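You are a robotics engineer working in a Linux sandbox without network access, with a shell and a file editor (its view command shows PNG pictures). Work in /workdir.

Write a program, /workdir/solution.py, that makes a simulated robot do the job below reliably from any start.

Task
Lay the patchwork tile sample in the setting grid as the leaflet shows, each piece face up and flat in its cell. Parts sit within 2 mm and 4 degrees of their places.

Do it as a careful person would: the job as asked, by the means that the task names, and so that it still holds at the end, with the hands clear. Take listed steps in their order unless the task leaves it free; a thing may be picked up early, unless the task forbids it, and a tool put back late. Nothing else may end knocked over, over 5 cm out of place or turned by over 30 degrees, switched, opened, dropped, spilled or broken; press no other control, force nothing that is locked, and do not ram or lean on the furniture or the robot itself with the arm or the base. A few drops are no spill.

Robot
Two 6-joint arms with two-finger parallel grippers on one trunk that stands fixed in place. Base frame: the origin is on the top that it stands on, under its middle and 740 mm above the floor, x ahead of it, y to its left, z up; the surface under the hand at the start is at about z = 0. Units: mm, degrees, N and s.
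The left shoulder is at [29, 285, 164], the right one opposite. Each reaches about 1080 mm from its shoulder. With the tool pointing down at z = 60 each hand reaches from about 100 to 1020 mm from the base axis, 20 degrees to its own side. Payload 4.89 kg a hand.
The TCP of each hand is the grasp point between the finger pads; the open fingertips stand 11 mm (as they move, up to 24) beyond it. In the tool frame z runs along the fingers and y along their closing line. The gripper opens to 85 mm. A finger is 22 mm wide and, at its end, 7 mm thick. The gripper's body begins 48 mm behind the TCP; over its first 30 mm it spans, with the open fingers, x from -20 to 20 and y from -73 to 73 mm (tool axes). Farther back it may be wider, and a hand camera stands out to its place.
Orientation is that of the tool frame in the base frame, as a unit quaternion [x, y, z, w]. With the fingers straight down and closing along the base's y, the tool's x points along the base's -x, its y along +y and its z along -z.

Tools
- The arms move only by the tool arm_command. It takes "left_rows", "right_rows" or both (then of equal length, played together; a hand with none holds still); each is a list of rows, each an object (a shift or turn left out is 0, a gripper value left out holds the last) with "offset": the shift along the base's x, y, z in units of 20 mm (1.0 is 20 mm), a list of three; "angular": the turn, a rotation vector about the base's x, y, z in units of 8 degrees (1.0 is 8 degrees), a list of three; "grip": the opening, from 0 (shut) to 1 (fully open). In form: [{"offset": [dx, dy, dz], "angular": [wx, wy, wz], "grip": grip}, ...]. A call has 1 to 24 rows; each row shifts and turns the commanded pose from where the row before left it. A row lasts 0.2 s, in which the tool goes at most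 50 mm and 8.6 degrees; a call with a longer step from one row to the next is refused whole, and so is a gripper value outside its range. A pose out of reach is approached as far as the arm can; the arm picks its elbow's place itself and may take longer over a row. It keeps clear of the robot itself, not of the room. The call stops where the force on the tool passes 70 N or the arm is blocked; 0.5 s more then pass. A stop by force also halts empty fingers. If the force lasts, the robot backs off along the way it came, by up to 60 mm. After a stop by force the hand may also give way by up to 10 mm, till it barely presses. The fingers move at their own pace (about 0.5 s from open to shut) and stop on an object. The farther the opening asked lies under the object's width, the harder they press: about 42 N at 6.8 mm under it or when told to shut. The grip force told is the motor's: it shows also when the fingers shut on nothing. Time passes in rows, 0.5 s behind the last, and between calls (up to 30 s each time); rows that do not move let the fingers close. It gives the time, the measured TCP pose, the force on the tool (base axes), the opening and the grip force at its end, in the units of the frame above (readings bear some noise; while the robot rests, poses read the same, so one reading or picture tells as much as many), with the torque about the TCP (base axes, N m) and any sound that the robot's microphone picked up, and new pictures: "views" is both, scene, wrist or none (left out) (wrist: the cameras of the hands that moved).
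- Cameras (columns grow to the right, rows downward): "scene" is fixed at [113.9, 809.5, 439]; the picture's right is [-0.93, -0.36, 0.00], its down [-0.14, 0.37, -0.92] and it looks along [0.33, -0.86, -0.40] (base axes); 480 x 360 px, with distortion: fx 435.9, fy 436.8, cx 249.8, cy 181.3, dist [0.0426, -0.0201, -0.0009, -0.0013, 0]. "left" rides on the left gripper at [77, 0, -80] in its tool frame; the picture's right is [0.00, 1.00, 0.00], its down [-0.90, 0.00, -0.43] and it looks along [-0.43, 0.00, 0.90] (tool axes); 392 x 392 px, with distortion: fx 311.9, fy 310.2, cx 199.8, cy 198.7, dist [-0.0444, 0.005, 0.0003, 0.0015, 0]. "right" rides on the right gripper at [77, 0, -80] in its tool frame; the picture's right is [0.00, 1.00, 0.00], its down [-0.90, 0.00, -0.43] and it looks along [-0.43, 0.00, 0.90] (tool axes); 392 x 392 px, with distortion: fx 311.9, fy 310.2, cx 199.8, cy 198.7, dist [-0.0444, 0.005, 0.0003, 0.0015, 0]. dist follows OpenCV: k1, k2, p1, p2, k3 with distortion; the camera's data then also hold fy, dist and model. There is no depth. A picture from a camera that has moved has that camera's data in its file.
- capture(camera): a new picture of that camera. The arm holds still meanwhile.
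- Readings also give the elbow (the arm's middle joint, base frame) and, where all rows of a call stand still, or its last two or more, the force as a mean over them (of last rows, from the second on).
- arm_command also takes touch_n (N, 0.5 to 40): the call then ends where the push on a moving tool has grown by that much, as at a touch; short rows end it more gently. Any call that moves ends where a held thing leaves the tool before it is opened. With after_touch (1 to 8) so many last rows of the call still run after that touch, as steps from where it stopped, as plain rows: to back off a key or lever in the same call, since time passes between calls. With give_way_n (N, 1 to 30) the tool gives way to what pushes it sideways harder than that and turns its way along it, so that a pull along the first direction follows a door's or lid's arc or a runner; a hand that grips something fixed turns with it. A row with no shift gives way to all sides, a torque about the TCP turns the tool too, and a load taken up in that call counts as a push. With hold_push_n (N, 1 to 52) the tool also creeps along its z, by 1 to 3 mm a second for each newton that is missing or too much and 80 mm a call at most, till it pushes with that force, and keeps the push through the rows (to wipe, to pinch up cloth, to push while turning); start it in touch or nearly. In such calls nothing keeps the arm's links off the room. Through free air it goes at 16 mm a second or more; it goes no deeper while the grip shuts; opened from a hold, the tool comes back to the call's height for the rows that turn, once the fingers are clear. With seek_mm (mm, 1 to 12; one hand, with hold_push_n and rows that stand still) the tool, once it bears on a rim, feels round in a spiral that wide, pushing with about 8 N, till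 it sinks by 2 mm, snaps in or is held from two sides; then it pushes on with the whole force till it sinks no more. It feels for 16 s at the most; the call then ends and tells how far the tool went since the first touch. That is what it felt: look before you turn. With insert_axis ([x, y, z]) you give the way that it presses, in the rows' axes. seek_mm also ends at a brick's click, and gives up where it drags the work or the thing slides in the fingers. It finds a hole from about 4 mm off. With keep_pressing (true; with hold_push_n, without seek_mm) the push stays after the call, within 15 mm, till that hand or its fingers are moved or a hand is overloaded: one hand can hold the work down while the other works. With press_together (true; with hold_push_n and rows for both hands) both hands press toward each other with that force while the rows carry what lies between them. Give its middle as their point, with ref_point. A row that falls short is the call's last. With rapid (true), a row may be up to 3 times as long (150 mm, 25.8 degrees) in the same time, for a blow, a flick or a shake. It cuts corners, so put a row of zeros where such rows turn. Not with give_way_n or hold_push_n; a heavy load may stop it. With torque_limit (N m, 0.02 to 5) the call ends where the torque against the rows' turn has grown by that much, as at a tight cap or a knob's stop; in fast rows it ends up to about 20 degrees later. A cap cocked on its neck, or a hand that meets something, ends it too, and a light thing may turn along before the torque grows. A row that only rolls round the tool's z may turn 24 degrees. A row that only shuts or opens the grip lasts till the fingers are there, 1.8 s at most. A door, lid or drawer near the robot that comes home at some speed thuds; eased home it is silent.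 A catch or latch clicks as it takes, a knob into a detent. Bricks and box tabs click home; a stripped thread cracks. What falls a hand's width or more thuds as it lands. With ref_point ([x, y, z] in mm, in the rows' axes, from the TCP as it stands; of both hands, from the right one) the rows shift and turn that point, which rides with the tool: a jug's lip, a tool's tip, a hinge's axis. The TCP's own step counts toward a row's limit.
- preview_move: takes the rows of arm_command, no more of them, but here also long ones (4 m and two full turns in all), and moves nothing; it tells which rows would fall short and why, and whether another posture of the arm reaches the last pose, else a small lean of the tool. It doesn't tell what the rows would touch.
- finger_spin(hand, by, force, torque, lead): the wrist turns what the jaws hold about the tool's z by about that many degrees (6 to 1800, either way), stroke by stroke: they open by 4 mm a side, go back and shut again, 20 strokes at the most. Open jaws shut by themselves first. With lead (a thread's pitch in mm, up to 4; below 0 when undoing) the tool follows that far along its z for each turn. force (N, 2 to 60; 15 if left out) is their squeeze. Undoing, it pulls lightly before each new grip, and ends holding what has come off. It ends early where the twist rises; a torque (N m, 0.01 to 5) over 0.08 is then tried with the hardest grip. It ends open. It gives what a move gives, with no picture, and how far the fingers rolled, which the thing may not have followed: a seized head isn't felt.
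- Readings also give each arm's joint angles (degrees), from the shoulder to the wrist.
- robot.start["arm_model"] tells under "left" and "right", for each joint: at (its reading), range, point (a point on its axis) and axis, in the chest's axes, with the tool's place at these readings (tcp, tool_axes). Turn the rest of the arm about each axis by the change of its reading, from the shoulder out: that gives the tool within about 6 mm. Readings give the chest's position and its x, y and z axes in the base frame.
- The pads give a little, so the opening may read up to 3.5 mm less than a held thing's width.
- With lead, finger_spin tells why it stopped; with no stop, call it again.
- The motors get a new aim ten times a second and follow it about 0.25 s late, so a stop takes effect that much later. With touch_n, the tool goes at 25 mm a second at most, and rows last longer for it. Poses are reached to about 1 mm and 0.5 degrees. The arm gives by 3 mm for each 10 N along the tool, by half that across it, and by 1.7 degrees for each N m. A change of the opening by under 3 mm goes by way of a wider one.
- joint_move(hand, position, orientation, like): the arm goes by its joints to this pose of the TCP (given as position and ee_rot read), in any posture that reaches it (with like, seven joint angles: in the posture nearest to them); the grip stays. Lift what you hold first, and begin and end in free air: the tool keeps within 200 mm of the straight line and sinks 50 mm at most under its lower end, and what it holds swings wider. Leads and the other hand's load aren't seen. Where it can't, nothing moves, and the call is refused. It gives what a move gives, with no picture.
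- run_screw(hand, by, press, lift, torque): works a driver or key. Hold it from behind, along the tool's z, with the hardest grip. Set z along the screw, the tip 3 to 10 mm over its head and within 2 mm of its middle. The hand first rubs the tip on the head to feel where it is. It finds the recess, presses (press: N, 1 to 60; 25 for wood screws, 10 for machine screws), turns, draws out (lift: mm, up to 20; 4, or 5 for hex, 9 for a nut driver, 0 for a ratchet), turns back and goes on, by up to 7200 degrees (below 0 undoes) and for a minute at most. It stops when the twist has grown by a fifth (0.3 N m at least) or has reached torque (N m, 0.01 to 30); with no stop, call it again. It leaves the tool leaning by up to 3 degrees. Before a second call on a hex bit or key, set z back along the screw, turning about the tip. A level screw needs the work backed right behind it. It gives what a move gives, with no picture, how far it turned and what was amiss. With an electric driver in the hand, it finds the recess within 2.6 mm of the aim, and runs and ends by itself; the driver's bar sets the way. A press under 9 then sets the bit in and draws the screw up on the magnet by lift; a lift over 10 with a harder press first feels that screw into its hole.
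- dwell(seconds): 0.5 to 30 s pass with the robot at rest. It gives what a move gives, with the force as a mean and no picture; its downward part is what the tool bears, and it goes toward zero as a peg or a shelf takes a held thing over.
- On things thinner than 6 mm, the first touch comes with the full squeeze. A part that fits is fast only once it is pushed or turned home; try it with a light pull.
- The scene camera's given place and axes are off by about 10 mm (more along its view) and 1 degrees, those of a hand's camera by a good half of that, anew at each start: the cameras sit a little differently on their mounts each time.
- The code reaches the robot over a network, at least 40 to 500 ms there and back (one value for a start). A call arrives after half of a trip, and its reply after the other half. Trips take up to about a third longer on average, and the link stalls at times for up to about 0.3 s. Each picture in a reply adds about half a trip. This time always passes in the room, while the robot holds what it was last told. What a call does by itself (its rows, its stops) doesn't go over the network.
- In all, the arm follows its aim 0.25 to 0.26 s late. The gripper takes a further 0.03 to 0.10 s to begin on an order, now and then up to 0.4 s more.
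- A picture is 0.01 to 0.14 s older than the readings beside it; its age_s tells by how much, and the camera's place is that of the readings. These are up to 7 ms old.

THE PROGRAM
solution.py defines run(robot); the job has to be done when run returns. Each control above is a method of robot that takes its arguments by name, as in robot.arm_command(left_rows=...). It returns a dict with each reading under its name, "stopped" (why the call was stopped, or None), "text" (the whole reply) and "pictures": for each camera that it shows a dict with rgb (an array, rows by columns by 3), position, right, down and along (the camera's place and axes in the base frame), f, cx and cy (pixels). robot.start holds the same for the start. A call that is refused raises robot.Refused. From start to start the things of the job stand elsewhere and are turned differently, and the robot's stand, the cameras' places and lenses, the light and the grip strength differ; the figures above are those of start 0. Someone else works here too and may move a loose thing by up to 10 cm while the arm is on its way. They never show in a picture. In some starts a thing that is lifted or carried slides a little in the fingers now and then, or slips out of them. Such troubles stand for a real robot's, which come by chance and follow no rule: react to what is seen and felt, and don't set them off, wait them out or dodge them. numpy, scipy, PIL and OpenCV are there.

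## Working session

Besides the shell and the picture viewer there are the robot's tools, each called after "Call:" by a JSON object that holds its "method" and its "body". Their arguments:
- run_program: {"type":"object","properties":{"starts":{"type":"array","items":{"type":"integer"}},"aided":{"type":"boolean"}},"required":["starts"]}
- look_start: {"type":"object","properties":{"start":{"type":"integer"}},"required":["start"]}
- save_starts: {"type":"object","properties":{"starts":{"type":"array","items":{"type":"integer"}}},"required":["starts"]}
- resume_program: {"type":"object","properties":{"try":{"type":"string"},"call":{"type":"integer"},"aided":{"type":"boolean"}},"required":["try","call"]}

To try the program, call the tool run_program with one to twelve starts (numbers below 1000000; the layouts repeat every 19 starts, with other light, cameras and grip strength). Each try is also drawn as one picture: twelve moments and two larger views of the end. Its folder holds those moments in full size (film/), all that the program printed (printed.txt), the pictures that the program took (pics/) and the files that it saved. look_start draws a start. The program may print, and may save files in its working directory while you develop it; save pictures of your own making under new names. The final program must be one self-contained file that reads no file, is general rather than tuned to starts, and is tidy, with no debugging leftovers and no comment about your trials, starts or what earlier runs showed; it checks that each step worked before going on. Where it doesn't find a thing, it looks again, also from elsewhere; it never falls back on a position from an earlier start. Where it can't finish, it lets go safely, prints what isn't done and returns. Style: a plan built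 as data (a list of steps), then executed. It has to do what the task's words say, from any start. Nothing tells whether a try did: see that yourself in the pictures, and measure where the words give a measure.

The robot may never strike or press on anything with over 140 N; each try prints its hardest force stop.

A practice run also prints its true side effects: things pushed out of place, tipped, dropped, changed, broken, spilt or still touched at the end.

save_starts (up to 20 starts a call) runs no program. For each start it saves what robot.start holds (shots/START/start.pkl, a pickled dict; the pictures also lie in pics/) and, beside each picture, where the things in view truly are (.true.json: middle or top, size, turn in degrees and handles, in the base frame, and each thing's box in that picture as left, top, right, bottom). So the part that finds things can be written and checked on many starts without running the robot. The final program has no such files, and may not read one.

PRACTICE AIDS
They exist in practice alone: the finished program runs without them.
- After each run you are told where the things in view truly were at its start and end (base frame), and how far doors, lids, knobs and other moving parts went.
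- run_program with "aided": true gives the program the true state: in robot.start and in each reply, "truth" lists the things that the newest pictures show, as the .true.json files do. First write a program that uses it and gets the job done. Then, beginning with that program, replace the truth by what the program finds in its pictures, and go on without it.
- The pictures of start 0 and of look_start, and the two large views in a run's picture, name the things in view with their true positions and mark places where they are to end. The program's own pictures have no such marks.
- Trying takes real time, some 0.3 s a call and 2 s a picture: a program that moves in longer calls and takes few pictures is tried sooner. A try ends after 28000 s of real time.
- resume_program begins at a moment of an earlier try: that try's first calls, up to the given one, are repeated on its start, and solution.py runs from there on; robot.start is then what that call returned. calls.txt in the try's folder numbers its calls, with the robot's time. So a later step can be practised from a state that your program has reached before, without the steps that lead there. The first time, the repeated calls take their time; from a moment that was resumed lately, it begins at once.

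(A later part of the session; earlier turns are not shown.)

```bash
cd /workdir; sed -n 316,392p src/a_base.py; cat src/b_arm.py
```

```text
            total = total + np.log(1 + 5 * view.edge_strength(placed(lines, poses), blur)[0]) @ weights
            if face and kind in FACES:
                total = total + 3 * face_match(view, kind, poses, max(1.0, 0.6 * blur))
            elif face and kind == 'strip':
                total = total - 2.5 * overhang(view, SIZES[kind], poses)
        return total / len(views)
    return score


def fit_box(views, kind, start, spread, rounds=8):
    """The pose at which the views show a piece, within about spread of start along its own axes, and its score."""
    steps = np.diag(np.array(spread, float))
    steps[:3, :3] = steps[:3, :3] @ turn_z(start[3]).T
    shift = np.zeros(6)
    for blur, width in ((2.0, 1.0), (0.8, 0.35)):
        likeness = box_score(views, kind, start + shift @ steps, blur)
        shift, score = search(lambda trials: likeness(start + trials @ steps) - 0.008 * (trials ** 2).sum(1),
                              shift, width, rounds)
    return start + shift @ steps, score


# ------------------------------------------------------------------ grid

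def find_grid(view):
    """Rough place (score, x, y, yaw) of the grey floor within its brown frame."""
    centre, distance = view.footprint(GRID_FLOOR)
    step, best = 2.5, (0.0, 0.0, 0.0, 0.0)
    ticks = step * np.arange(-round(distance * 0.7 / step), round(distance * 0.7 / step) + 1)
    greyness = np.log(view.rgb + 12) @ np.float32([-1, -0.5, 2])
    for yaw in np.arange(-44, 45, 2.0):
        points = lattice(ticks, ticks) @ turn_z(yaw).T + centre
        image, seen = sample(greyness, view.project(points)), view.sees(points).astype(np.float32)
        lines = []
        for axis in (0, 1):
            rise = np.roll(image, -2, axis) - np.roll(image, 2, axis)
            rise = np.clip(rise, -0.8, 0.8) * np.roll(seen, -2, axis) * np.roll(seen, 2, axis)
            lines.append(cv2.GaussianBlur(cv2.blur(rise, (1, 81) if axis else (81, 1)), (0, 0), 1))
        for half in round(GRID_INNER / step) + np.arange(-3, 4):
            sides = [sign * np.roll(lines[axis], sign * half, axis) for axis in (0, 1) for sign in (-1, 1)]
            score = (np.mean(sides, 0) + np.min(sides, 0)) / 2
            peak = np.unravel_index(score.argmax(), score.shape)
            best = max(best, (score[peak], points[peak][0], points[peak][1], yaw))
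    return best


def floor_rim(grid):
    """Points along the line where the grid's floor meets its frame, and the outward direction at each."""
    along = np.linspace(-104, 104, 53)
    along = along[np.abs(np.abs(along) - 81) > 4]
    turns = [turn_z(grid[2] + 90 * k) for k in range(4)]
    points = np.vstack([lattice([GRID_INNER], along)[0] @ turn.T for turn in turns])
    return points + [grid[0], grid[1], GRID_FLOOR], np.repeat([turn[:, 0] for turn in turns], len(along), 0)


def trace_rim(view, grid, reach):
    """Which points of the floor's rim the view shows, their pixels and the rim's normal there."""
    points, outward = floor_rim(grid)
    uv = view.project(points)
    run = view.project(points + np.cross(outward, UP)) - uv
    run /= np.linalg.norm(run, axis=1, keepdims=True) + 1e-9
    normal = run[:, ::-1] * [-1, 1]
    normal *= np.sign(((view.project(points + outward) - uv) * normal).sum(1, keepdims=True))
    offsets = np.arange(-reach, reach + 0.1, 0.5)
    probes = uv[:, None] + offsets[:, None] * normal[:, None]
    blue = view.smooth(0.75)[..., 2]
    fall = np.mean([sample(blue, probes + (k * run - normal / 2)[:, None])
                    - sample(blue, probes + (k * run + normal / 2)[:, None]) for k in (-1.3, 0, 1.3)], 0)
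    peak = fall[:, 1:-1].argmax(1) + 1
    before, top, after = (fall[np.arange(len(peak)), peak + k] for k in (-1, 0, 1))
    offset = offsets[peak] + 0.25 * (before - after) / np.minimum(before - 2 * top + after, -1e-6)
    inside = ((view.place - points) * outward).sum(1) < 0
    found = inside & (sample(view.valid, probes).min(1) > 0.99) & (top > 4) & (top >= np.maximum(before, after))
    return found, (uv + offset[:, None] * normal)[found], normal[found]


def adjust(views, mount, grid, reaches):
    """Fits the camera's mount and the grid's place to the floor's rim; also gives the median miss in pixels."""

# ------------------------------------------------------------------ arms

def raised(pose, height):
    return pose + np.r_[0, 0, height, 0, 0, 0]


def backed(pose, distance):
    """The tool pose drawn back along the fingers."""
    return pose - np.r_[distance * tool_axes(*pose[3:])[:, 2], 0, 0, 0]


def backed_to(pose, height):
    return backed(pose, max(0, height - pose[2]) / max(0.5, -tool_axes(*pose[3:])[2, 2]))


def camera_at(place, yaw, lean):
    """The tool pose that puts its camera at this place."""
    return np.r_[place - tool_axes(yaw, lean) @ CAMERA_IN_TOOL, yaw, lean, 0]


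def along(poses, stride, swing):
    """Poses on the straight legs through the given ones, at most stride and swing apart."""
    legs = np.diff(poses, axis=0)
    lengths = np.maximum(np.linalg.norm(legs[:, :3], axis=1) / stride, np.abs(legs[:, 3:]).sum(1) / swing)
    counts = np.maximum(1, np.ceil(lengths)).astype(int)
    return np.vstack([start + np.outer(np.arange(1, count + 1) / count, leg)
                      for start, leg, count in zip(poses, legs, counts)])


class Arm:
    """One arm. A tool pose is [x, y, z, yaw, lean, roll]; aim is the pose last commanded."""

    def __init__(self, robot, name):
        self.robot, self.name = robot, name
        self.side = 1 if name == 'left' else -1
        self.base = np.array(robot.start['arm_model'][name]['point'][0][:2])
        self.mount, self.bias, self.wood = np.zeros(6), np.zeros(3), None
        self.rest = np.r_[400, 555 * self.side, 265, 0, 0, 0]
        self.first_views = {}
        self.aim = np.zeros(6)
        self.read(robot.start)
        self.aim = self.pose.copy()

    def read(self, reply):
        axes = Rotation.from_quat(reply[self.name + '_ee_rot']).as_matrix()
        self.pose = np.r_[reply[self.name + '_position'], angles_of(axes @ TOOL_DOWN)]
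        self.pose[3] = self.aim[3] + wrap(self.pose[3] - self.aim[3])
        self.opening = reply[self.name + '_grip_width']
        self.stopped = reply.get('stopped')

    def rows(self, poses, opening=None):
        poses = np.vstack([self.aim, poses])
        turns = Rotation.from_euler('ZYX', poses[:, 3:], degrees=True)
        grip = {} if opening is None else {'grip': float(np.clip(opening / FULL_OPENING, 0, 1))}
        return [{'offset': (shift / 20).tolist(), 'angular': (turn / 8).tolist(), **grip} for shift, turn
                in zip(np.diff(poses[:, :3], axis=0), (turns[1:] * turns[:-1].inv()).as_rotvec(degrees=True))]

    def play(self, poses, opening=None, **options):
        """Runs through the poses, one a row; tells whether the tool got to the last of them."""
        for first in range(0, len(poses), 24):
            part = poses[first:first + 24]
            reply = self.robot.arm_command(**{self.name + '_rows': self.rows(part, opening)}, **options)
            self.aim[3] = (self.aim[3] + part[-1, 3]) / 2
            self.read(reply)
            miss = self.pose - part[-1]
            if self.stopped or np.linalg.norm(miss[:3]) > 8 or np.abs(miss[3:]).max() > 2:
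                self.aim = self.pose.copy()
                return False
            self.aim = part[-1] + 0.25 * miss
        return True

    def go(self, *poses, opening=None, **options):
        """Moves along straight legs through the poses, easing into the last one."""
        path = np.vstack([self.aim, along(np.vstack([self.aim, *poses]), 40, 8)])
        tail = path[-2] + np.outer([0.45, 0.73, 0.89, 0.97, 1], path[-1] - path[-2])
        return self.play(np.vstack([path[1:-1], tail]), opening, **options)

    def settle(self, pose, within, tries=8):
        """Nudges the tool until it reads within a little of the pose."""
        for _ in range(tries):
            miss = pose - self.pose
            if np.linalg.norm(miss[:3]) < within or not self.play(self.aim + np.outer([0.3, 0.5, 0.6], miss)):
                break

    def touch_down(self, depth):
        """Lowers the tool by up to depth; tells whether it met something on the way."""
        return not self.play(along(np.array([self.aim, raised(self.aim, -depth)]), 1.5, 8), touch_n=2.5)

    def grip(self, opening):
        self.play(self.aim[None].copy(), opening)

    def reaches(self, route, onward, opening):
        """Asks the robot whether it can follow the route and, in finer steps, the poses onward from its end."""
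        fine = along(np.vstack([route[-1], *onward]), 12, 30) if onward else np.empty((0, 6))
        for stride in (40, 80, 160, 320):
            poses = np.vstack([along(np.vstack([self.aim, *route]), stride, stride / 2), fine])
            if len(poses) <= 24:
                reply = self.robot.preview_move(**{self.name + '_rows': self.rows(poses, opening)})
                return 'every row is in reach' in reply['text']
        return False

    def arc(self, start, end):
        """Poses that lead from start to end round the arm's base."""
        angles = np.array([self.heading(start), self.heading(end)])
        radii = np.linalg.norm([start[:2] - self.base, end[:2] - self.base], axis=1)
        shares = np.linspace(0, 1, 3 + int(abs(angles[1] - angles[0]) / 40))[1:-1]
        return [np.r_[self.base + max(330, radii @ [1 - share, share]) * turn_z(angles @ [1 - share, share])[:2, 0],
                      (start + share * (end - start))[2:]] for share in shares]

    def heading(self, place):
        return np.degrees(np.arctan2(*(place[:2] - self.base)[::-1]))

    def twist(self, pose):
        """How far the last joint is turned at a tool pose; infinite where the wrist is too near the arm's base."""
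        wrist = backed(pose, WRIST_LENGTH)
        radius = np.linalg.norm(wrist[:2] - self.base)
        if radius < 240:
            return np.inf
        return abs(pose[3] - self.heading(wrist) - self.side * np.degrees(np.arcsin(WRIST_OFFSET / radius)))

    def look(self):
        picture = self.robot.capture(camera=self.name)['pictures'][self.name]
        return View({**picture, 'position': picture['position'] + self.bias}, self.mount, self.opening, self.wood)
```

```bash
cd /workdir; cat src/c_bench.py
```

```text
# ------------------------------------------------------------------ what lies on the bench

@dataclass(eq=False)
class Piece:
    """An urgent piece is taken before others of its kind; a doubtful one is studied before it is touched.

    failed holds the yaw and lean of the grips that were tried on it; slides counts the tries at sliding it.
    """
    kind: str
    pose: np.ndarray
    certainty: float = 1.0
    urgent: bool = False
    doubtful: bool = False
    failed: list = field(default_factory=list)
    slides: int = 0

    @property
    def box(self):
        return resting_box(self.kind, self.pose)

    @property
    def tilt(self):
        return np.degrees(np.arccos(min(1, axes_of(self.pose[3:])[2, 2])))

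    @property
    def flat(self):
        return self.tilt < 5


@dataclass
class Grip:
    """A tool pose at a piece. A square grip holds a flat piece by the middle of two sides and is fit for laying it."""
    pose: np.ndarray
    turn: float
    shift: float
    width: float
    opening: float
    square: bool
    room: float
    cost: float

    @property
    def near(self):
        return backed(self.pose, 37)

    @property
    def far(self):
        return backed(self.pose, 105)


def lowest_tip(opening, lean, roll=0):
    """How far below the TCP the lowest corner of a fingertip is."""
    return np.abs(tool_axes(0, lean, roll)[2]) @ [10, opening / 2 + 7, finger_reach(opening)]


def disc(cells):
    return cv2.getStructuringElement(cv2.MORPH_ELLIPSE, (cells, cells))


class Bench:
    """The grid, the leaflet, the pieces, the cloths and the free room between them."""
    CELL = 3.0

    def __init__(self):
        self.grid = self.leaflet = self.cloth_gaps = None
        self.loose, self.laid = [], {}
        self.floor = lattice(np.arange(0, 750, self.CELL), np.arange(-720, 720, self.CELL)) + TRAY_FLOOR * UP
        self.shown, self.wooden, self.bare = np.zeros((3, *self.floor.shape[:2]), bool)

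    def boxes(self, apart_from=None):
        return [piece.box for piece in [*self.loose, *self.laid.values()] if piece is not apart_from]

    def cell(self, step):
        middle = self.grid[:2] + turn_z(self.grid[2])[:2, :2] @ step.cell
        return np.r_[middle, LAID_TOP, self.grid[2] + step.turn, 0, 0]

    def miss(self, piece, step):
        """The level shift and the turn that would bring the piece into the step's cell."""
        miss = self.cell(step) - piece.pose
        return np.r_[miss[:2], 0, wrap(miss[3], period_of(piece.kind)), 0, 0]

    def nearly_in(self, piece, step):
        """Whether the piece lies so close to the step's cell that it is best slid in."""
        miss = self.miss(piece, step)
        local = np.abs(np.r_[miss[:3] @ turn_z(piece.pose[3])[:, :2], miss[3], piece.tilt])
        limits = {'strip': (45, 7, 5, 25), 'corner': (9, 9, 45, 25)}.get(piece.kind, (8, 8, 10, 15))
        return piece.kind == step.kind and (local <= limits).all()

    def lookup(self, chart, points):
        """The values that a chart of the floor has at the points."""
        return sample(np.float32(chart), np.clip((points - self.floor[0, 0])[..., [1, 0]] / self.CELL,
                                                 0, np.array(chart.shape[::-1]) - 1))

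    def gap_to_grid(self, points):
        return gap_to_box(points, (2 * GRID_OUTER,) * 2, np.r_[self.grid[:2], 0, self.grid[2]])

    def gap_to_leaflet(self, points):
        """Distance of points from the wedge that the leaflet and its stand fill."""
        u, v, z = np.moveaxis((points - np.r_[self.leaflet[:2], 0]) @ turn_z(self.leaflet[2]), -1, 0)
        front = z * np.sin(LEAFLET_SLANT) - u * np.cos(LEAFLET_SLANT)
        profile = np.maximum(front, np.maximum(z - LEAFLET_HEIGHT, u - LEAFLET_DEPTH))
        return np.hypot(np.maximum(profile, 0), np.maximum(np.abs(v) - LEAFLET_WIDTH / 2, 0))

    def clearance(self, poses):
        """The least room between the hand and the leaflet or the rail over these tool poses."""
        balls = placed(HAND[:, :3] @ TOOL_DOWN, np.atleast_2d(poses))
        gaps = np.hypot(balls[..., 0] - self.grid[0] - RAIL[0], balls[..., 2] - RAIL[1]) - RAIL[2]
        if self.leaflet is not None:
            gaps = np.minimum(gaps, self.gap_to_leaflet(balls))
        return (gaps - HAND[:, 3]).min()

    def room(self, points, level, boxes):
        """The least level distance of the points from the cloths, and from the grid and boxes that reach the level."""
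        gaps = [gap_to_box(points, size, top) for size, top in boxes if top[2] > level]
        gaps += [self.gap_to_grid(points)] if GRID_TOP > level else []
        return np.min([self.lookup(self.cloth_gaps, points) - 4, *gaps])

    def unclaimed(self, points, boxes):
        """Which points are outside the boxes."""
        free = np.ones(points.shape[:-1], bool)
        for size, top in boxes:
            free &= (gap_to_box(points, size, top) > 4) | (points[..., 2] > top[2] + 2)
        return free

    # ---- keeping it up to date

    def in_sight(self, view, points):
        """Which points the leaflet does not hide."""
        rays = view.place + np.multiply.outer(np.linspace(0, 1, 16), points - view.place)
        return self.gap_to_leaflet(rays).min(0) > 0

    def observe(self, view, kinds=tuple(SIZES)):
        """Notes the bare wood that the view shows, and the pieces of these kinds beside the grid."""
        def possible(pose):
            return self.gap_to_grid(pose) > 0 and self.in_sight(view, pose[:3])

        shown, wooden, bare = bare_wood(view, self.floor)
        shown[shown] = self.in_sight(view, self.floor[shown])
        self.shown |= shown
        self.wooden |= shown & wooden
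        self.bare[shown] = bare[shown]
        for kind, pose, sure in find_pieces(view, LOOSE_TOP, kinds, possible):
            rivals = [old for old in self.loose if overlap(kind, pose, old.kind, old.pose)]
            if not any(old.urgent or old.certainty > sure + (old.kind == kind) * 0.15 for old in rivals):
                self.loose = [old for old in self.loose if old not in rivals]
                self.loose.append(Piece(kind, pose, sure, doubtful=bool(pose[4:].any())))

    def chart_cloths(self):
        """Takes each large patch that is neither wood nor a known thing for a cloth, to be kept out of the fingers."""
        foreign = self.shown & ~self.wooden & (self.gap_to_grid(self.floor) > 25)
        foreign &= (self.gap_to_leaflet(self.floor) > 25) & self.unclaimed(self.floor, self.boxes())
        cloth = np.uint8(foreign) & cv2.dilate(cv2.erode(np.uint8(foreign), disc(13)), disc(31))
        outside, inside = (cv2.distanceTransform(mask, cv2.DIST_L2, 5) for mask in (1 - cloth, cloth))
        self.cloth_gaps = np.minimum((outside - inside) * self.CELL, 200)

    def strangers(self, view, kind, levels, least=1.0):
        """The pieces of a kind that the view shows with their tops near these levels, and that are not yet known."""
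        def possible(pose):
            resting = pose[2] > GRID_TOP + 4 or self.gap_to_grid(pose) > 0
            return resting and self.in_sight(view, pose[:3]) and self.unclaimed(middle_of(SIZES[kind], pose), boxes)

        boxes = self.boxes()
        found = [seen for level in levels for seen in find_pieces(view, level, (kind,), possible, least)]
        return [Piece(*seen) for seen in sorted(found, key=lambda seen: -seen[2])]

    def changes(self, before, after, kind):
        """Guesses at a piece where a patch of about its size has changed between two views for no known reason."""
        shown, _, bare = bare_wood(after, self.floor)
        fresh = changed(before, after, self.floor) & shown & ~bare
        for size, top in self.boxes():
            for level in (top[2], top[2] - size[2]):
                fresh &= gap_to_box(after.at_level(self.floor, level), size, top) > 6
        fresh = cv2.morphologyEx(cv2.morphologyEx(np.uint8(fresh), cv2.MORPH_CLOSE, disc(3)), cv2.MORPH_OPEN, disc(4))
        count, labels = cv2.connectedComponents(fresh)
        guesses = []
        for patch in (self.floor[labels == label] for label in range(1, count)):
            share = len(patch) * self.CELL ** 2 / (SIZES[kind][0] * SIZES[kind][1])
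            if 0.35 < share < 4.5:
                x, y = np.linalg.eigh(np.cov(patch[:, :2].T))[1][:, 1]
                place = after.at_level(patch.mean(0), LAID_TOP)
                place = place if self.gap_to_grid(place) < 0 else after.at_level(place, THICKNESS)
                guesses.append(Piece(kind, np.r_[place, np.degrees(np.arctan2(y, x)), 0, 0], min(share, 1 / share)))
        return sorted(guesses, key=lambda guess: -guess.certainty)

    # ---- room for the fingers and the pieces

    def grip(self, piece, turn, lean, shift, boxes):
        """The grip on a piece at this turn against it and this lean, shifted along the sides that it holds."""
        (size, top), skew = piece.box, abs(wrap(turn, 90))
        across, axes, yaw = int(abs(wrap(turn, 180)) <= 45), axes_of(top[3:]), top[3] + turn
        width, spot = size[across], top[:3] + shift * axes[:, 1 - across]
        pad = tool_axes(yaw, lean) @ [-min(8, lean / 4), 0, finger_reach(width) - 3]
        depth = GRIP_DEPTH - 3 * bool(piece.failed)
        pose = np.r_[spot[:2] - pad[:2], max(spot[2] - depth, 2) + lowest_tip(width, lean), yaw, lean, 0]
        slant = np.abs(turn_z(yaw)[:, 1] @ axes)
        span = slant @ np.minimum(size, 50)
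        for slack in (13, 7):
            opening = min(span + slack, FULL_OPENING)
            tips = lattice(np.linspace(-12, 12 + 14 * np.tan(np.radians(lean)), 5),
                           np.outer([-1, 1], [opening / 2, opening / 2 + 9]).ravel()) @ turn_z(yaw).T + spot
            rooms = np.array([self.room(tips, spot[2] - bite, boxes) for bite in (4.5, 9)])
            if rooms[1] > 3:
                break
        square = piece.flat and skew < 0.01 and lean <= 10 and shift == 0
        cost = 10 * (not square) + lean / 8 + skew / 6 + 8 * abs(shift) / size[1 - across] + 12 * slant[2]
        cost += 2 * np.clip(3 - rooms, 0, 15).sum() + np.clip(20 - self.lookup(self.cloth_gaps, tips).min(), 0, 20) / 4
        if piece.tilt > 135:
            cost += 20 * (lean < 50) + 20 * (skew > 1)
        return Grip(pose, turn, shift, width, opening, square, rooms[0], cost)

    def grips(self, piece, turns, leans, boxes):
        """The grips on a piece at these turns and leans that suit its shape."""
        size, top = piece.box
        boxes = [box for box in boxes if gap_to_box(top, *box) < size[0] / 2 + 50]
        for turn in turns:
            length, width = size[:2] if abs(wrap(turn, 180)) <= 45 else size[1::-1]
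            skew = abs(wrap(turn, 90))
            if width < 60 and skew <= (30 if piece.flat and length < 60 else 15):
                shifts = (0, -35, 35, -60, 60) if length > 60 else (0,) if skew else (0, -length / 4, length / 4)
                yield from (self.grip(piece, turn, lean, shift, boxes) for shift in shifts for lean in leans)

    def best_grips(self, piece, arm):
        """The grips on a piece that may be in reach of the arm, the best first."""
        found, first = [], wrap(piece.pose[3], 180) - piece.pose[3]
        for grip in self.grips(piece, round(first) + np.arange(-270, 271, 15), range(0, 61, 10), self.boxes(piece)):
            twist, room = arm.twist(grip.pose), self.clearance([grip.pose, grip.near, grip.far])
            if twist < 160 and room > 4:
                grip.cost += twist / 60 + max(0, 25 - room) / 4
                grip.cost += sum(12 * (abs(wrap(grip.pose[3] - yaw, 180)) < 20) + 4 * (grip.pose[4] == lean)
                                 for yaw, lean in piece.failed)
                found.append(grip)
        return sorted(found, key=lambda grip: grip.cost)

    def way_out(self, piece):
        """The level shift that best makes room for the fingers beside a hemmed-in piece; None if none is called for."""
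        def finger_room(shift):
            moved = Piece(piece.kind, piece.pose + np.r_[shift, 0, 0, 0])
            return max(grip.room for grip in self.grips(moved, (0, 90), (0,), boxes))

        (size, top), boxes = piece.box, self.boxes(piece)
        if piece.slides > 3 or finger_room(np.zeros(3)) > 0 and len(piece.failed) < 3:
            return None
        ground = lattice(*[np.linspace(-0.5, 0.5, 7) * side for side in size[:2]]) @ turn_z(top[3]).T + top[:3]
        level, options = top[2] - size[2] + 3, []
        alongside = piece.kind == 'strip' and self.gap_to_grid(ground).min() < 20
        for turn in range(0, 360, 180 if alongside else 90):
            for length in (20, 40, 70, 100, 130) if alongside else (20, 35):
                shift = length * turn_z(top[3] + turn)[:, 0]
                swept = ground + np.linspace(0, 1, 8)[:, None, None, None] * shift
                clear = self.room(swept, level, boxes) > min(0, self.room(ground, level, boxes)) - 6
                inward = swept[-1, ..., 0].min() > min(90, ground[..., 0].min())
                if clear and inward and self.gap_to_leaflet(swept[-1]).min() > 20 and finger_room(shift) > 3:
                    options.append((length / 40 - 3 * self.lookup(self.bare, swept[-1]).mean(), np.r_[shift, 0, 0, 0]))
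        return min(options, key=lambda option: option[0])[1] if options else None

    def free_spots(self, kind, arm, margin):
        """Level poses for a piece on bare wood within easy reach of the arm, the best first."""
        free = self.bare & (self.gap_to_grid(self.floor) > 5) & (self.gap_to_leaflet(self.floor) > 60)
        free &= np.all([self.cloth_gaps > 40] + [gap_to_box(self.floor, *box) > 8 for box in self.boxes()], 0)
        room = cv2.distanceTransform(np.uint8(free), cv2.DIST_L2, 5) * self.CELL
        spots = self.floor[::3, ::3].reshape(-1, 3)
        radius = np.linalg.norm(spots[:, :2] - arm.base, axis=1)
        spots = spots[(radius > 270) & (radius < 650) & (spots[:, 0] > 140) & (spots[:, 0] < self.grid[0] + 260)]
        detours = sum(np.linalg.norm(spots[:, :2] - end[:2], axis=1) for end in (arm.pose, self.grid))
        length, width, _ = SIZES[kind]
        found = []
        for yaw in range(0, 180, 15) if kind == 'strip' else (0,):
            spine = np.outer(np.linspace(-0.5, 0.5, 9) * (length - width), turn_z(yaw)[:, 0])
            spare = self.lookup(room, spots[:, None] + spine).min(1) - 0.71 * width
            costs = (detours / 60 + np.maximum(0, margin - spare)
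                     + 3 * np.maximum(0, 3 - spare) + 4 * (spots[:, 0] > self.grid[0] + 130))
            found += [(costs[k], np.r_[spots[k, :2], THICKNESS, yaw, 0, 0]) for k in np.argsort(costs)[:150]]
        best = []
        for _, pose in sorted(found, key=lambda item: item[0]):
            if all(np.linalg.norm((pose - other)[:4]) > 25 for other in best):
                best.append(pose)
        return best[:12]
```

```bash
cd /workdir; sed -n 1,290p src/d_job.py
```

```text
# ------------------------------------------------------------------ the job

class Hold:
    """How a piece sits in the fingers: the place of its middle and its axes in the tool frame."""

    def __init__(self, kind, pose, tool_place, axes, width):
        self.kind, self.width = kind, width
        self.offset = (middle_of(SIZES[kind], pose) - tool_place) @ axes
        self.axes = axes.T @ axes_of(pose[3:])

    def square_up(self):
        """Allows for the pads having centred the piece and turned its sides flat against them."""
        side = self.axes[:, np.abs(self.axes[1]).argmax()]
        self.axes = Rotation.from_rotvec(np.cross(side, [0, np.sign(side[1]), 0])).as_matrix() @ self.axes
        self.offset[1] = 0

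    def piece_pose(self, tool_place, axes):
        return np.r_[tool_place + axes @ (self.offset + THICKNESS / 2 * self.axes[:, 2]), angles_of(axes @ self.axes)]

    def tool_pose(self, middle, *angles):
        """The tool pose with these angles that brings the piece's middle to this place."""
        return np.r_[middle - tool_axes(*angles) @ self.offset, angles]

    def tilt(self, lean, roll):
        """How far the piece's face is from facing up at this lean and roll of the tool."""
        up = (tool_axes(0, lean, roll) @ self.axes)[2, 2]
        return np.degrees(np.arccos(np.clip(up if self.kind in FACES else abs(up), -1, 1)))

    def hang(self, lean, roll):
        """How far below the TCP the piece reaches at this lean and roll of the tool."""
        up = tool_axes(0, lean, roll)[2]
        return np.abs(up @ self.axes) @ SIZES[self.kind] / 2 - up @ self.offset

    def upright(self):
        """The lean of the tool at which the piece is level, and the piece's yaw against the tool's."""
        normal = TOOL_DOWN @ self.axes[:, 2]
        lean = -np.degrees(np.arctan2(normal[0], normal[2]))
        return lean, angles_of(tool_axes(0, lean) @ self.axes)[0]


class Job:
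    def __init__(self, robot):
        self.robot, self.bench = robot, Bench()
        self.arms = [Arm(robot, 'left'), Arm(robot, 'right')]
        self.arm, self.hold, self.lost = self.arms[0], None, None

    # ---- moving about

    def routes(self, goal):
        """Ways from the tool's pose to the goal: straight, round the arm's base, or by a point in the open."""
        arm, grid = self.arm, self.bench.grid
        height = TRAVEL_HEIGHT
        if self.hold:
            hang = max(self.hold.hang(*angles) for angles in np.linspace(arm.aim[4:], goal[4:], 4))
            height = max(CARRY_HEIGHT, LAID_TOP + 9 + hang)
        ends = [backed_to(pose, height) for pose in (arm.aim, goal)]
        gates = [np.r_[grid[0] + 70, pose[1] + 40 * np.sign(pose[1] - grid[1]), pose[2:]]
                 if pose[0] > grid[0] + 130 else pose for pose in ends]
        hub = np.r_[280, 190 * arm.side, max(ends[0][2], ends[1][2])]
        for middle in ([], arm.arc(*gates), [np.r_[hub, end[3:]] for end in ends]):
            route = [ends[0], gates[0], *middle, gates[1], ends[1], goal]
            yield [pose for pose, last in zip(route, [arm.aim] + route) if np.abs(pose - last).max() > 0.5] or [goal]

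    def way_to(self, goal, *onward, opening=None):
        """The first route to the goal that is clear and in reach, as are the poses after it; else None."""
        least = min(2, self.bench.clearance(self.arm.aim) - 2)
        for route in self.routes(goal):
            path = along(np.vstack([self.arm.aim, *route, *onward]), 20, 10)
            if self.bench.clearance(path) > least and self.arm.reaches(route, onward, opening):
                return route
        return None

    def move(self, *poses, **options):
        """Moves the working arm and checks that it arrived with what it holds."""
        start = self.arm.pose
        arrived = self.arm.go(*poses, **options)
        self.check_hold(start)
        if not arrived:
            raise Setback(f'the {self.arm.name} arm stopped short ({self.arm.stopped})')

    def travel(self, goal, opening=None):
        """Moves to the goal if there is a way; tells whether there was."""
        route = self.way_to(goal, opening=opening)
        if route:
            self.move(*route, opening=opening)
        return bool(route)

    def check_hold(self, start):
        """Checks that the held piece has stayed in the fingers since the tool left start."""
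        arm = self.arm
        if self.hold and arm.stopped:
            arm.play(np.tile(arm.aim, (2, 1)))
        if self.hold and arm.opening < self.hold.width - 3:
            back = (start - arm.pose)[:2]
            place = arm.pose[:2] + back * min(1, 70 / (np.linalg.norm(back) + 1))
            self.hold, self.lost = None, Piece(self.hold.kind, np.r_[place, LOOSE_TOP, arm.pose[3], 0, 0])
            raise Setback(f'the {self.lost.kind} piece slipped from the fingers')

    def park(self):
        if not self.travel(self.arm.rest):
            raise Setback(f'the {self.arm.name} arm finds no way to its resting place')

    def use(self, arm):
        if arm is not self.arm:
            self.park()
            self.arm = arm

    def arms_for(self, pose, last=()):
        """Makes each arm the working one in turn, the handier one for this place first."""
        def remoteness(arm):
            return arm in last, np.linalg.norm(pose[:2] - arm.base) - 150 * (arm is self.arm)

        for arm in sorted(self.arms, key=remoteness):
            self.use(arm)
            yield arm

    # ---- looking

    def locate_grid(self):
        """Draws the hands back from the wall and looks for the grid with the left one."""
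        left, right = self.arms
        self.arm = left
        for arm in self.arms:
            arm.go(np.r_[min(arm.pose[0], 400), arm.pose[1], 275, 0, 0, 0], opening=FULL_OPENING)
        right.go(right.rest)
        for x, y in ((320, 0), (320, -170), (320, 170), (230, -90), (230, 90), (400, -90), (400, 90)):
            self.move(camera_at(np.r_[x, y, 380], 0, CAMERA_SLANT))
            score, *place = find_grid(left.look())
            if score > 0.4:
                self.bench.grid = np.array(place)
                return
        raise Setback('the setting grid is not in sight')

    def calibrate(self):
        """Measures the grid and how the working arm's camera sits, from views of the grid's floor."""
        arm, grid = self.arm, self.bench.grid
        arm.bias, pictures, gaps = np.zeros(3), [], []
        for yaw, lean, ahead, z in ((0, CAMERA_SLANT, -20, 290), (70, 20, -40, 260), (90, 0, 20, 150), (45, 0, 45, 150),
                                    (0, 0, -90, 180), (-45, 0, 45, 150), (-135, 0, 45, 150), (-110, 15, -55, 260)):
            yaw *= arm.side
            if self.travel(camera_at(np.r_[grid[:2], z] + ahead * turn_z(yaw)[:, 0], yaw, lean)):
                view = arm.look()
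                pictures.append(view.picture)
                gaps.append(arm.pose[:3] - view.tool_place)
        if len(pictures) < 5:
            raise Setback(f'the {arm.name} camera cannot be brought over the grid')
        arm.bias = np.mean(gaps, 0)
        views = [View({**picture, 'position': picture['position'] + arm.bias}, arm.mount) for picture in pictures]
        mount, grid, _ = adjust([view for view in views if view.place[2] > 220], arm.mount, grid, (18, 8, 3))
        for view in views:
            view.set_mount(mount)
        mount, grid, miss = adjust(views, mount, grid, (8, 3, 2))
        if miss > 0.5:
            raise Setback(f'the views of the {arm.name} camera do not agree on the grid')
        arm.mount, self.bench.grid = mount, grid

    def lookouts(self):
        """Tool poses for viewing the working arm's half of the bench: five usual ones, then those for its nooks."""
        (x, y, _), side = self.bench.grid, self.arm.side
        cameras = [((x - 140, y + 80 * side, 380), 0, CAMERA_SLANT), ((290, 300 * side, 380), 0, 40),
                   ((x - 10, y + 330 * side, 380), 0, CAMERA_SLANT), ((x + 60, y + 220 * side, 370), 0, CAMERA_SLANT),
                   ((x + 100, y + 350 * side, 360), 0, 10)]
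        cameras += [(np.r_[self.arm.base + 235 * turn_z(yaw)[:2, 0], 195], yaw, 55)
                    for yaw in side * np.array([-65, -20, 25])]
        cameras += [((220, 60 * side, 260), 0, 40), ((x - 20, y + 480 * side, 370), 0, CAMERA_SLANT),
                    ((x + 160, y + 350 * side, 260), 0, 0), ((x + 40, y + 60 * side, 300), 0, 10)]
        return [camera_at(np.array(place), yaw, lean) for place, yaw, lean in cameras]

    def survey(self):
        """Finds the grid, the leaflet, the pieces and the cloths."""
        self.locate_grid()
        views = []
        for arm in self.arms:
            self.use(arm)
            self.calibrate()
            arm.first_views = {k: arm.look() for k, pose in enumerate(self.lookouts()[:5]) if self.travel(pose)}
            own = list(arm.first_views.values())
            arm.wood = np.median(np.vstack([view.tints(1.5)[view.valid > 0][::16] for view in own]), 0)
            for view in own:
                view.wood = arm.wood
            views += own
        self.bench.leaflet, score = find_leaflet(views, self.bench.grid)
        if score < 0.03:
            raise Setback('the leaflet, which the hands must keep clear of, is not in sight')
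        for view in views:
            self.bench.observe(view)
        self.bench.chart_cloths()

    def study(self, piece):
        """Views a piece from three sides to learn how it lies; tells whether it is there at all."""
        bench, near, boxes = self.bench, piece.box[1], self.bench.boxes(piece)
        for arm in self.arms_for(near):
            views = []
            for turn, lean in ((-100, 0), (0, 0), (100, 0), (50, 15), (-50, 15), (-35, 45), (35, 45), (0, 55)):
                pose = backed(np.r_[near[:3], arm.heading(near) + turn, lean, 0], 105 if piece.kind == 'strip' else 75)
                if len(views) < 3 and self.travel(pose, FULL_OPENING):
                    views.append(arm.look())
            if len(views) > 1:
                ceiling = LAID_TOP + 2 if bench.gap_to_grid(near) < 20 else TRAY_FLOOR + THICKNESS
                pose = posture(views, piece.kind, near, ceiling, lambda points: bench.unclaimed(points, boxes))
                if pose is not None:
                    piece.pose, piece.doubtful = pose, False
                return pose is not None
        return False

    def sightings(self, lost):
        """Looks further and further round the lost piece's place, and yields guesses at it, the faint ones last."""
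        bench, faint, levels = self.bench, [lost], [LOOSE_TOP]
        if bench.gap_to_grid(lost.pose) < 150:
            levels += [LAID_TOP + 3, LAID_TOP + THICKNESS]
        for turn in (-45, 45) if lost.certainty else ():
            yaw = self.arm.heading(lost.pose) + turn
            if self.travel(camera_at(np.r_[lost.pose[:2], 260], yaw, CAMERA_SLANT), FULL_OPENING):
                guesses = bench.strangers(self.arm.look(), lost.kind, levels, 0.75)
                yield from [guess for guess in guesses if guess.certainty > 1]
                faint += guesses[:3]
        for arm in self.arms_for(lost.pose):
            for k, pose in enumerate(self.lookouts()):
                self.use(arm)
                if self.travel(pose, FULL_OPENING):
                    view = arm.look()
                    bench.observe(view, [kind for kind in SIZES if kind != lost.kind])
                    guesses = bench.strangers(view, lost.kind, (LOOSE_TOP,), 0.75)
                    yield from [guess for guess in guesses if guess.certainty > 1]
                    yield from bench.changes(arm.first_views[k], view, lost.kind)[:3] if k in arm.first_views else ()
                    faint += guesses[:3]
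        yield from sorted(faint, key=lambda guess: -guess.certainty)[:10]

    def search(self, lost):
        """Looks for a piece that is not among those known; lost is where it was last, if it has any certainty."""
        tried = []
        for guess in self.sightings(lost):
            if all(np.hypot(*(guess.pose - other.pose)[:2]) > 8 for other in tried):
                tried.append(guess)
                if self.study(guess):
                    break
        else:
            guess = max(tried, key=lambda guess: guess.certainty)
            if guess.certainty <= 1:
                return
        guess.urgent = True
        self.bench.loose.append(guess)

    def find(self, step):
        """The loose piece to take for a step. A strip or corner that lies in a later cell is left there."""
        def spare():
            later = [other for other in PLAN if other != step and other not in bench.laid and other.kind not in FACES]
            return [piece for piece in bench.loose
                    if piece.kind == step.kind and not any(bench.nearly_in(piece, other) for other in later)]

        def merit(piece):
            return (bench.nearly_in(piece, step), piece.urgent, min(piece.certainty, 1.3) - 0.2 * len(piece.failed),
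                    -bench.gap_to_grid(piece.pose))

        bench = self.bench
        if not spare():
            self.search(Piece(step.kind, bench.cell(step) + [0, 300 if step.kind in FACES else -300, 0, 0, 0, 0], 0.0))
        if not spare():
            raise LookupError(f'no {step.kind} piece is in sight')
        piece = max(spare(), key=merit)
        if piece.doubtful and not self.study(piece):
            piece.pose[4:], piece.doubtful = 0, False
        return piece

    def confirm(self, piece, views, top=None):
        """Measures the piece anew in close views, with the height of its top if that was felt."""
        pose = measure(views, piece.kind, piece.pose)
        sure = certainty(views[-1], piece.kind, pose)
        if sure < 0.8 or top is not None and top < THICKNESS - 3:
            self.bench.loose.remove(piece)
            self.lost = Piece(piece.kind, piece.pose)
            raise Setback(f'the {piece.kind} piece is not where it was')
        rests = np.array([0, TRAY_FLOOR]) + THICKNESS
        if top is None and not pose[4:].any() and np.abs(rests - pose[2]).min() < 2.5:
            top = rests[np.abs(rests - pose[2]).argmin()]
        if top is not None:
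            pose = np.r_[views[-1].at_level(pose[:3], top), pose[3], 0, 0]
            pose = fit_box(views, piece.kind, pose, [1, 1, 0, 1, 0, 0], rounds=5)[0]
        piece.pose, piece.certainty = pose, sure

    def inspect(self):
        """Views the finished grid; gives the steps whose pieces are in doubt, which count as loose again."""
        bench = self.bench
        views = [self.arm.look() for x, y in ((-60, -60), (-60, 60), (30, 60), (30, -60))
                 if self.travel(camera_at(np.r_[bench.grid[:2] + (x, y), 230], 0, 15), FULL_OPENING)]
        doubts = [step for step in PLAN if not any(
            certainty(view, step.kind, fit_box([view], step.kind, bench.cell(step), [1, 1, 1, 1, 0, 0], 4)[0]) > 0.8
            for view in views if view.sees(bench.cell(step)[:3]))]
```

```bash
cd /workdir; sed -n 291,570p src/d_job.py
```

```text
        bench.loose += [bench.laid.pop(step) for step in doubts]
        return doubts

    # ---- handling

    def feel_top(self, place, lean, margin):
        """Feels with shut fingers for the height of a top that is within margin of the place."""
        arm, reach = self.arm, lowest_tip(0, lean)
        tip = tool_axes(arm.aim[3], lean) @ [-min(8, lean), 0, finger_reach(0)]
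        arm.grip(0)
        self.move(np.r_[place[:2] - tip[:2], place[2] + reach + margin, arm.aim[3], lean, 0])
        arm.touch_down(2 * margin)
        return arm.pose[2] - reach

    def rub(self, shift, force, stir=0):
        """Presses the shut fingers on what they touch, draws it along by shift, circles there and lifts off."""
        arm = self.arm
        circles = [arm.aim + shift + np.r_[radius * turn_z(angle)[:2, 0], 0, 0, 0, 0]
                   for radius, angle in zip(np.linspace(0, stir, 12), range(0, 720, 60)) if stir]
        stride = max(1.5, np.linalg.norm(shift[:2]) / (20 - len(circles)))
        draw = along(np.array([arm.aim, arm.aim + shift]), stride, 7)
        arm.play(np.vstack([arm.aim, arm.aim, draw, *circles]), hold_push_n=force)
        arm.aim = arm.pose.copy()
        self.move(raised(arm.aim, 25))

    def drag(self, piece, shift):
        """Slides a piece by its top."""
        top = piece.box[1]
        piece.slides += 1
        for arm in self.arms_for(top):
            for lean, turn in ((lean, turn) for lean in (0, 20, 35) for turn in (0, 90, -90, 180, -180)):
                pose = np.r_[top[:3] + lowest_tip(0, lean) * UP, wrap(top[3], 180) + turn, lean, 0]
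                route = arm.twist(pose) < 140 and self.way_to(raised(pose, 40), pose, pose + shift, opening=0)
                if route:
                    self.move(*route, opening=0)
                    self.feel_top(top, lean, 14)
                    piece.pose, piece.urgent, piece.doubtful, piece.failed = piece.pose + shift, True, True, []
                    return self.rub(shift, 8)
        raise Setback(f'no hand can slide the {piece.kind} piece')

    def choose_grip(self, piece, barred):
        """The best grip on the piece that an arm reaches, with the way there."""
        for arm in self.arms_for(piece.pose, barred):
            for grip in self.bench.best_grips(piece, arm)[:90]:
                route = self.way_to(grip.far, grip.pose, opening=grip.opening)
                if route:
                    return grip, route
        piece.doubtful = True
        raise Setback(f'no hand reaches the {piece.kind} piece')

    def approach(self, piece, grip, route):
        """Brings the open fingers near the piece, measuring it twice on the way if it lies flat; gives the grip."""
        if not piece.flat:
            self.move(*route, grip.near, opening=grip.opening)
            return grip
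        views, top, lean = [], None, grip.pose[4]
        for _ in range(2):
            if views and grip.square and piece.kind == 'corner':
                top = self.feel_top(piece.pose, lean, 11)
                self.move(raised(self.arm.aim, 10))
            self.move(*route, opening=grip.opening)
            views.append(self.arm.look())
            self.confirm(piece, views, top)
            grip = self.bench.grip(piece, grip.turn, lean, grip.shift, self.bench.boxes(piece))
            route = [grip.near]
        return grip

    def take(self, piece, barred):
        """Grips and lifts the piece, if possible with an arm that is not barred; tells whether it can be laid so."""
        grip = self.approach(piece, *self.choose_grip(piece, barred))
        arm, flush = self.arm, piece.flat and abs(wrap(grip.turn, 90)) < 1
        piece.failed.append(tuple(grip.pose[3:5]))
        piece.doubtful = True
        if not arm.go(grip.pose, opening=grip.opening, touch_n=4):
            arm.go(raised(arm.aim, 1))
        elif grip.square:
            arm.settle(grip.pose, 0.8, 4)
        if arm.pose[2] - lowest_tip(grip.width, grip.pose[4]) > piece.box[1][2] - 3:
            raise Setback(f'the fingers do not get down beside the {piece.kind} piece')
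        arm.grip(grip.width - SQUEEZE)
        snug = abs(arm.opening - grip.width) < 3
        if not snug and (flush or arm.opening < grip.width):
            arm.grip(grip.opening)
            raise Setback(f'the fingers did not close on the {piece.kind} piece alone')
        self.bench.loose.remove(piece)
        self.hold = Hold(piece.kind, piece.pose, arm.pose[:3], tool_axes(*arm.pose[3:]), grip.width)
        if snug and not grip.square:
            self.hold.square_up()
        self.move(raised(arm.aim, 4), raised(grip.near, 2))
        return grip.square and arm not in barred

    def let_go(self):
        self.hold = None
        self.arm.grip(self.arm.opening + 5)

    def resting_poses(self, lean, roll):
        """Tool poses with this lean and roll that hold the piece just over a free spot, the best first."""
        arm, hold = self.arm, self.hold
        attitude = tool_axes(0, lean, roll) @ hold.axes
        height = TRAY_FLOOR + 6 + max(hold.hang(lean, roll), lowest_tip(hold.width, lean, roll))
        for spot in self.bench.free_spots(hold.kind, arm, 14 if hold.tilt(lean, roll) < 10 else 30):
            yaws = arm.aim[3] + np.arange(-120, 121, 30)
            if hold.kind == 'strip':
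                yaws = wrap(spot[3] - angles_of(attitude)[0], 180) + np.array([-180, 0, 180])
            poses = [hold.tool_pose(spot[:3], yaw, lean, roll) for yaw in yaws]
            poses = [raised(pose, height - pose[2]) for pose in poses if arm.twist(pose) < 150]
            yield from sorted(poses, key=lambda pose: abs(pose[3] - arm.aim[3]))[:4]

    def set_down(self):
        """Puts the held piece on a free spot, turned face up as far as may be, so that it can be gripped squarely."""
        arm, hold = self.arm, self.hold
        best = min(((lean, roll) for lean in range(-40, 61, 5) for roll in (0, -45, 45)),
                   key=lambda angles: hold.tilt(*angles) + 0.1 * abs(angles[0]) + 0.4 * abs(angles[1]))
        for pose in (pose for angles in (best, arm.aim[4:]) for pose in self.resting_poses(*angles)):
            route = self.way_to(pose, raised(pose, -12))
            if route:
                self.move(*route)
                return self.put_down(24)
        raise Setback(f'there is no free spot for the {hold.kind} piece')

    def put_down(self, depth):
        """Lowers the held piece till it touches, lets go and draws the fingers back."""
        arm, hold = self.arm, self.hold
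        arm.touch_down(depth)
        self.check_hold(arm.pose)
        level = hold.tilt(*arm.pose[4:]) < 10 and arm.opening < hold.width + 3
        yaw = hold.piece_pose(arm.pose[:3], tool_axes(*arm.pose[3:]))[3]
        middle = arm.pose[:3] + tool_axes(*arm.pose[3:]) @ hold.offset
        pose = np.r_[middle[:2], LOOSE_TOP, yaw, 0, 0]
        self.bench.loose.append(Piece(hold.kind, pose, urgent=True, doubtful=not level))
        self.let_go()
        if not level:
            self.move(backed(arm.aim, 6))
            arm.grip(arm.opening + 10)
        self.move(backed(arm.aim, 35))

    def release_pose(self, step, yaw):
        """The tool pose at which the held piece is level over its cell, the fingertips just above its neighbours."""
        lean, skew = self.hold.upright()
        cell = self.bench.cell(step)
        yaw += wrap(cell[3] - skew - yaw, period_of(step.kind))
        pose = self.hold.tool_pose(np.r_[cell[:2], GRID_TOP + 0.7 + THICKNESS / 2], yaw, lean, 0)
        return raised(pose, max(0, LAID_TOP + 1 + lowest_tip(self.arm.opening, lean) - pose[2]))

    def put_in(self, step, barred):
        """Carries the held piece over its cell, checks how it sits in the fingers, lowers it and lets go."""
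        arm, kind = self.arm, step.kind
        poses = [self.release_pose(step, yaw) for yaw in np.arange(-180, 181, period_of(kind)) + step.turn]
        for pose in sorted(poses, key=arm.twist):
            hover = raised(pose, 10) + (kind == 'strip') * np.r_[16 * turn_z(pose[3])[:, 0], 0, 0, 0]
            route = self.way_to(hover, pose) if arm.twist(pose) < 160 else None
            if route:
                break
        else:
            barred[:] = [arm]
            raise Setback(f'the {arm.name} hand does not reach the cell')
        self.move(*route)
        view = arm.look()
        held = self.hold.piece_pose(view.tool_place, view.tool_axes)
        held = np.r_[held[:3], pose[3] + wrap(held[3] - pose[3], period_of(kind)), 0, 0]
        held = fit_box([view], kind, held, [2.5, 1, 1.5, 1, 2, 0.5])[0]
        if certainty(view, kind, held, held=True) < 0.5:
            raise Setback(f'the {kind} piece does not sit squarely in the fingers')
        self.hold = Hold(kind, held, view.tool_place, view.tool_axes, self.hold.width)
        pose = self.release_pose(step, pose[3])
        if abs(pose[4] - arm.aim[4]) > 8:
            raise Setback(f'the {kind} piece has turned in the fingers')
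        if arm.go(raised(pose, 6), pose, touch_n=4):
            arm.settle(pose, 0.55)
        self.check_hold(arm.pose)
        if np.linalg.norm((arm.pose - pose)[:3]) > 2.5:
            raise Setback('something is in the way in the cell')
        self.let_go()
        self.bench.loose.append(Piece(kind, self.bench.cell(step), urgent=True))
        self.move(raised(arm.aim, 30))

    def go_over(self, cell, height, period, opening):
        """Brings a hand to this height over a cell and square to it, the working one if it can; gives its pose."""
        for arm in sorted(self.arms, key=lambda arm: arm is not self.arm):
            self.use(arm)
            for yaw in sorted(cell[3] + np.arange(-360, 360, period), key=lambda yaw: abs(yaw - arm.aim[3])):
                pose = np.r_[cell[:2], height, yaw, 0, 0]
                if arm.twist(pose) < 160 and self.travel(pose, opening):
                    return pose
        raise Setback('no hand reaches the cell')

    def seat(self, piece, step):
        """Checks by eye and touch that the piece lies flat in its cell, and eases it in if it rests on a rib."""
        cell, kind, opening = self.bench.cell(step), step.kind, SIZES[step.kind][1] + 25
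        for attempt in range(4):
            above = self.go_over(cell, 110 if kind == 'strip' else 90, period_of(kind), opening)
            if kind == 'strip':
                self.travel(camera_at(np.r_[cell[:2], 215], above[3], 22))
            view = self.arm.look()
            piece.pose = measure([view], kind, cell, 1.5)
            miss = self.bench.miss(piece, step)
            if certainty(view, kind, piece.pose) < 0.6 or np.linalg.norm(miss[:2]) > 7:
                self.bench.loose.remove(piece)
                self.lost = Piece(kind, cell)
                raise Setback(f'the {kind} piece is not in its cell')
            if self.feel_top(cell, 0, 9) < LAID_TOP + 0.7:
                self.bench.loose.remove(piece)
                self.bench.laid[step] = Piece(kind, cell)
                return self.move(raised(self.arm.aim, 25))
            self.rub(miss, 4 + attempt, stir=1 + attempt)
        piece.doubtful = True
        piece.slides += 2
        raise Setback(f'the {kind} piece does not sink into its cell')

    # ---- the steps

    def free_hand(self):
        if self.hold:
            self.set_down()
        elif self.arm.pose[2] < CARRY_HEIGHT - 5:
            self.move(backed_to(self.arm.aim, TRAVEL_HEIGHT))

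    def advance(self, step, barred):
        """Does the next thing that a step calls for. The barred arms cannot work in its cell."""
        bench = self.bench
        if self.lost:
            needed = sum(other.kind == self.lost.kind for other in PLAN if other not in bench.laid)
            if sum(piece.kind == self.lost.kind for piece in bench.loose) < needed:
                self.search(self.lost)
            self.lost = None
        piece = self.find(step)
        near = bench.nearly_in(piece, step) and piece.slides < 4
        shift = bench.miss(piece, step) if near else bench.way_out(piece)
        if near and np.abs(shift).max() < 5:
            self.seat(piece, step)
        elif shift is not None:
            self.drag(piece, shift)
        elif self.take(piece, barred):
            self.put_in(step, barred)

    def persist(self, name, action, done, rounds):
        """Repeats an action, freeing the hand before it, until its work is done."""
        for _ in range(rounds):
            try:
                self.free_hand()
                action()
            except (Setback, self.robot.Refused) as setback:
                print(f'{name}: {setback}')
            if done():
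                return
        raise LookupError(f'{name}: too many setbacks')

    def lay(self, step):
        barred = [arm for arm in self.arms if np.isinf(arm.twist(self.bench.cell(step)))]
        self.persist(step.place, lambda: self.advance(step, barred), lambda: step in self.bench.laid, 24)

    def finish(self):
        """Lets go of what is still held and takes the hand away from the work."""
        for action in (self.free_hand, lambda: self.hold and self.put_down(120), self.free_hand, self.park):
            try:
                if self.bench.grid is not None:
                    action()
            except (Setback, self.robot.Refused) as setback:
                print(f'Clearing the hands: {setback}')


def run(robot):
    job = Job(robot)
    try:
        job.persist('Survey', job.survey, lambda: job.bench.cloth_gaps is not None, 3)
        for step in PLAN:
            job.lay(step)
        for step in job.inspect():
            job.lay(step)
    except (Setback, LookupError, robot.Refused) as reason:
        print(f'Stopped: {reason}.')
    job.finish()
    left = [f'{step.kind}, {step.place}' for step in PLAN if step not in job.bench.laid]
    print('Not done: ' + '; '.join(left) if left else 'All pieces are laid.')
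```

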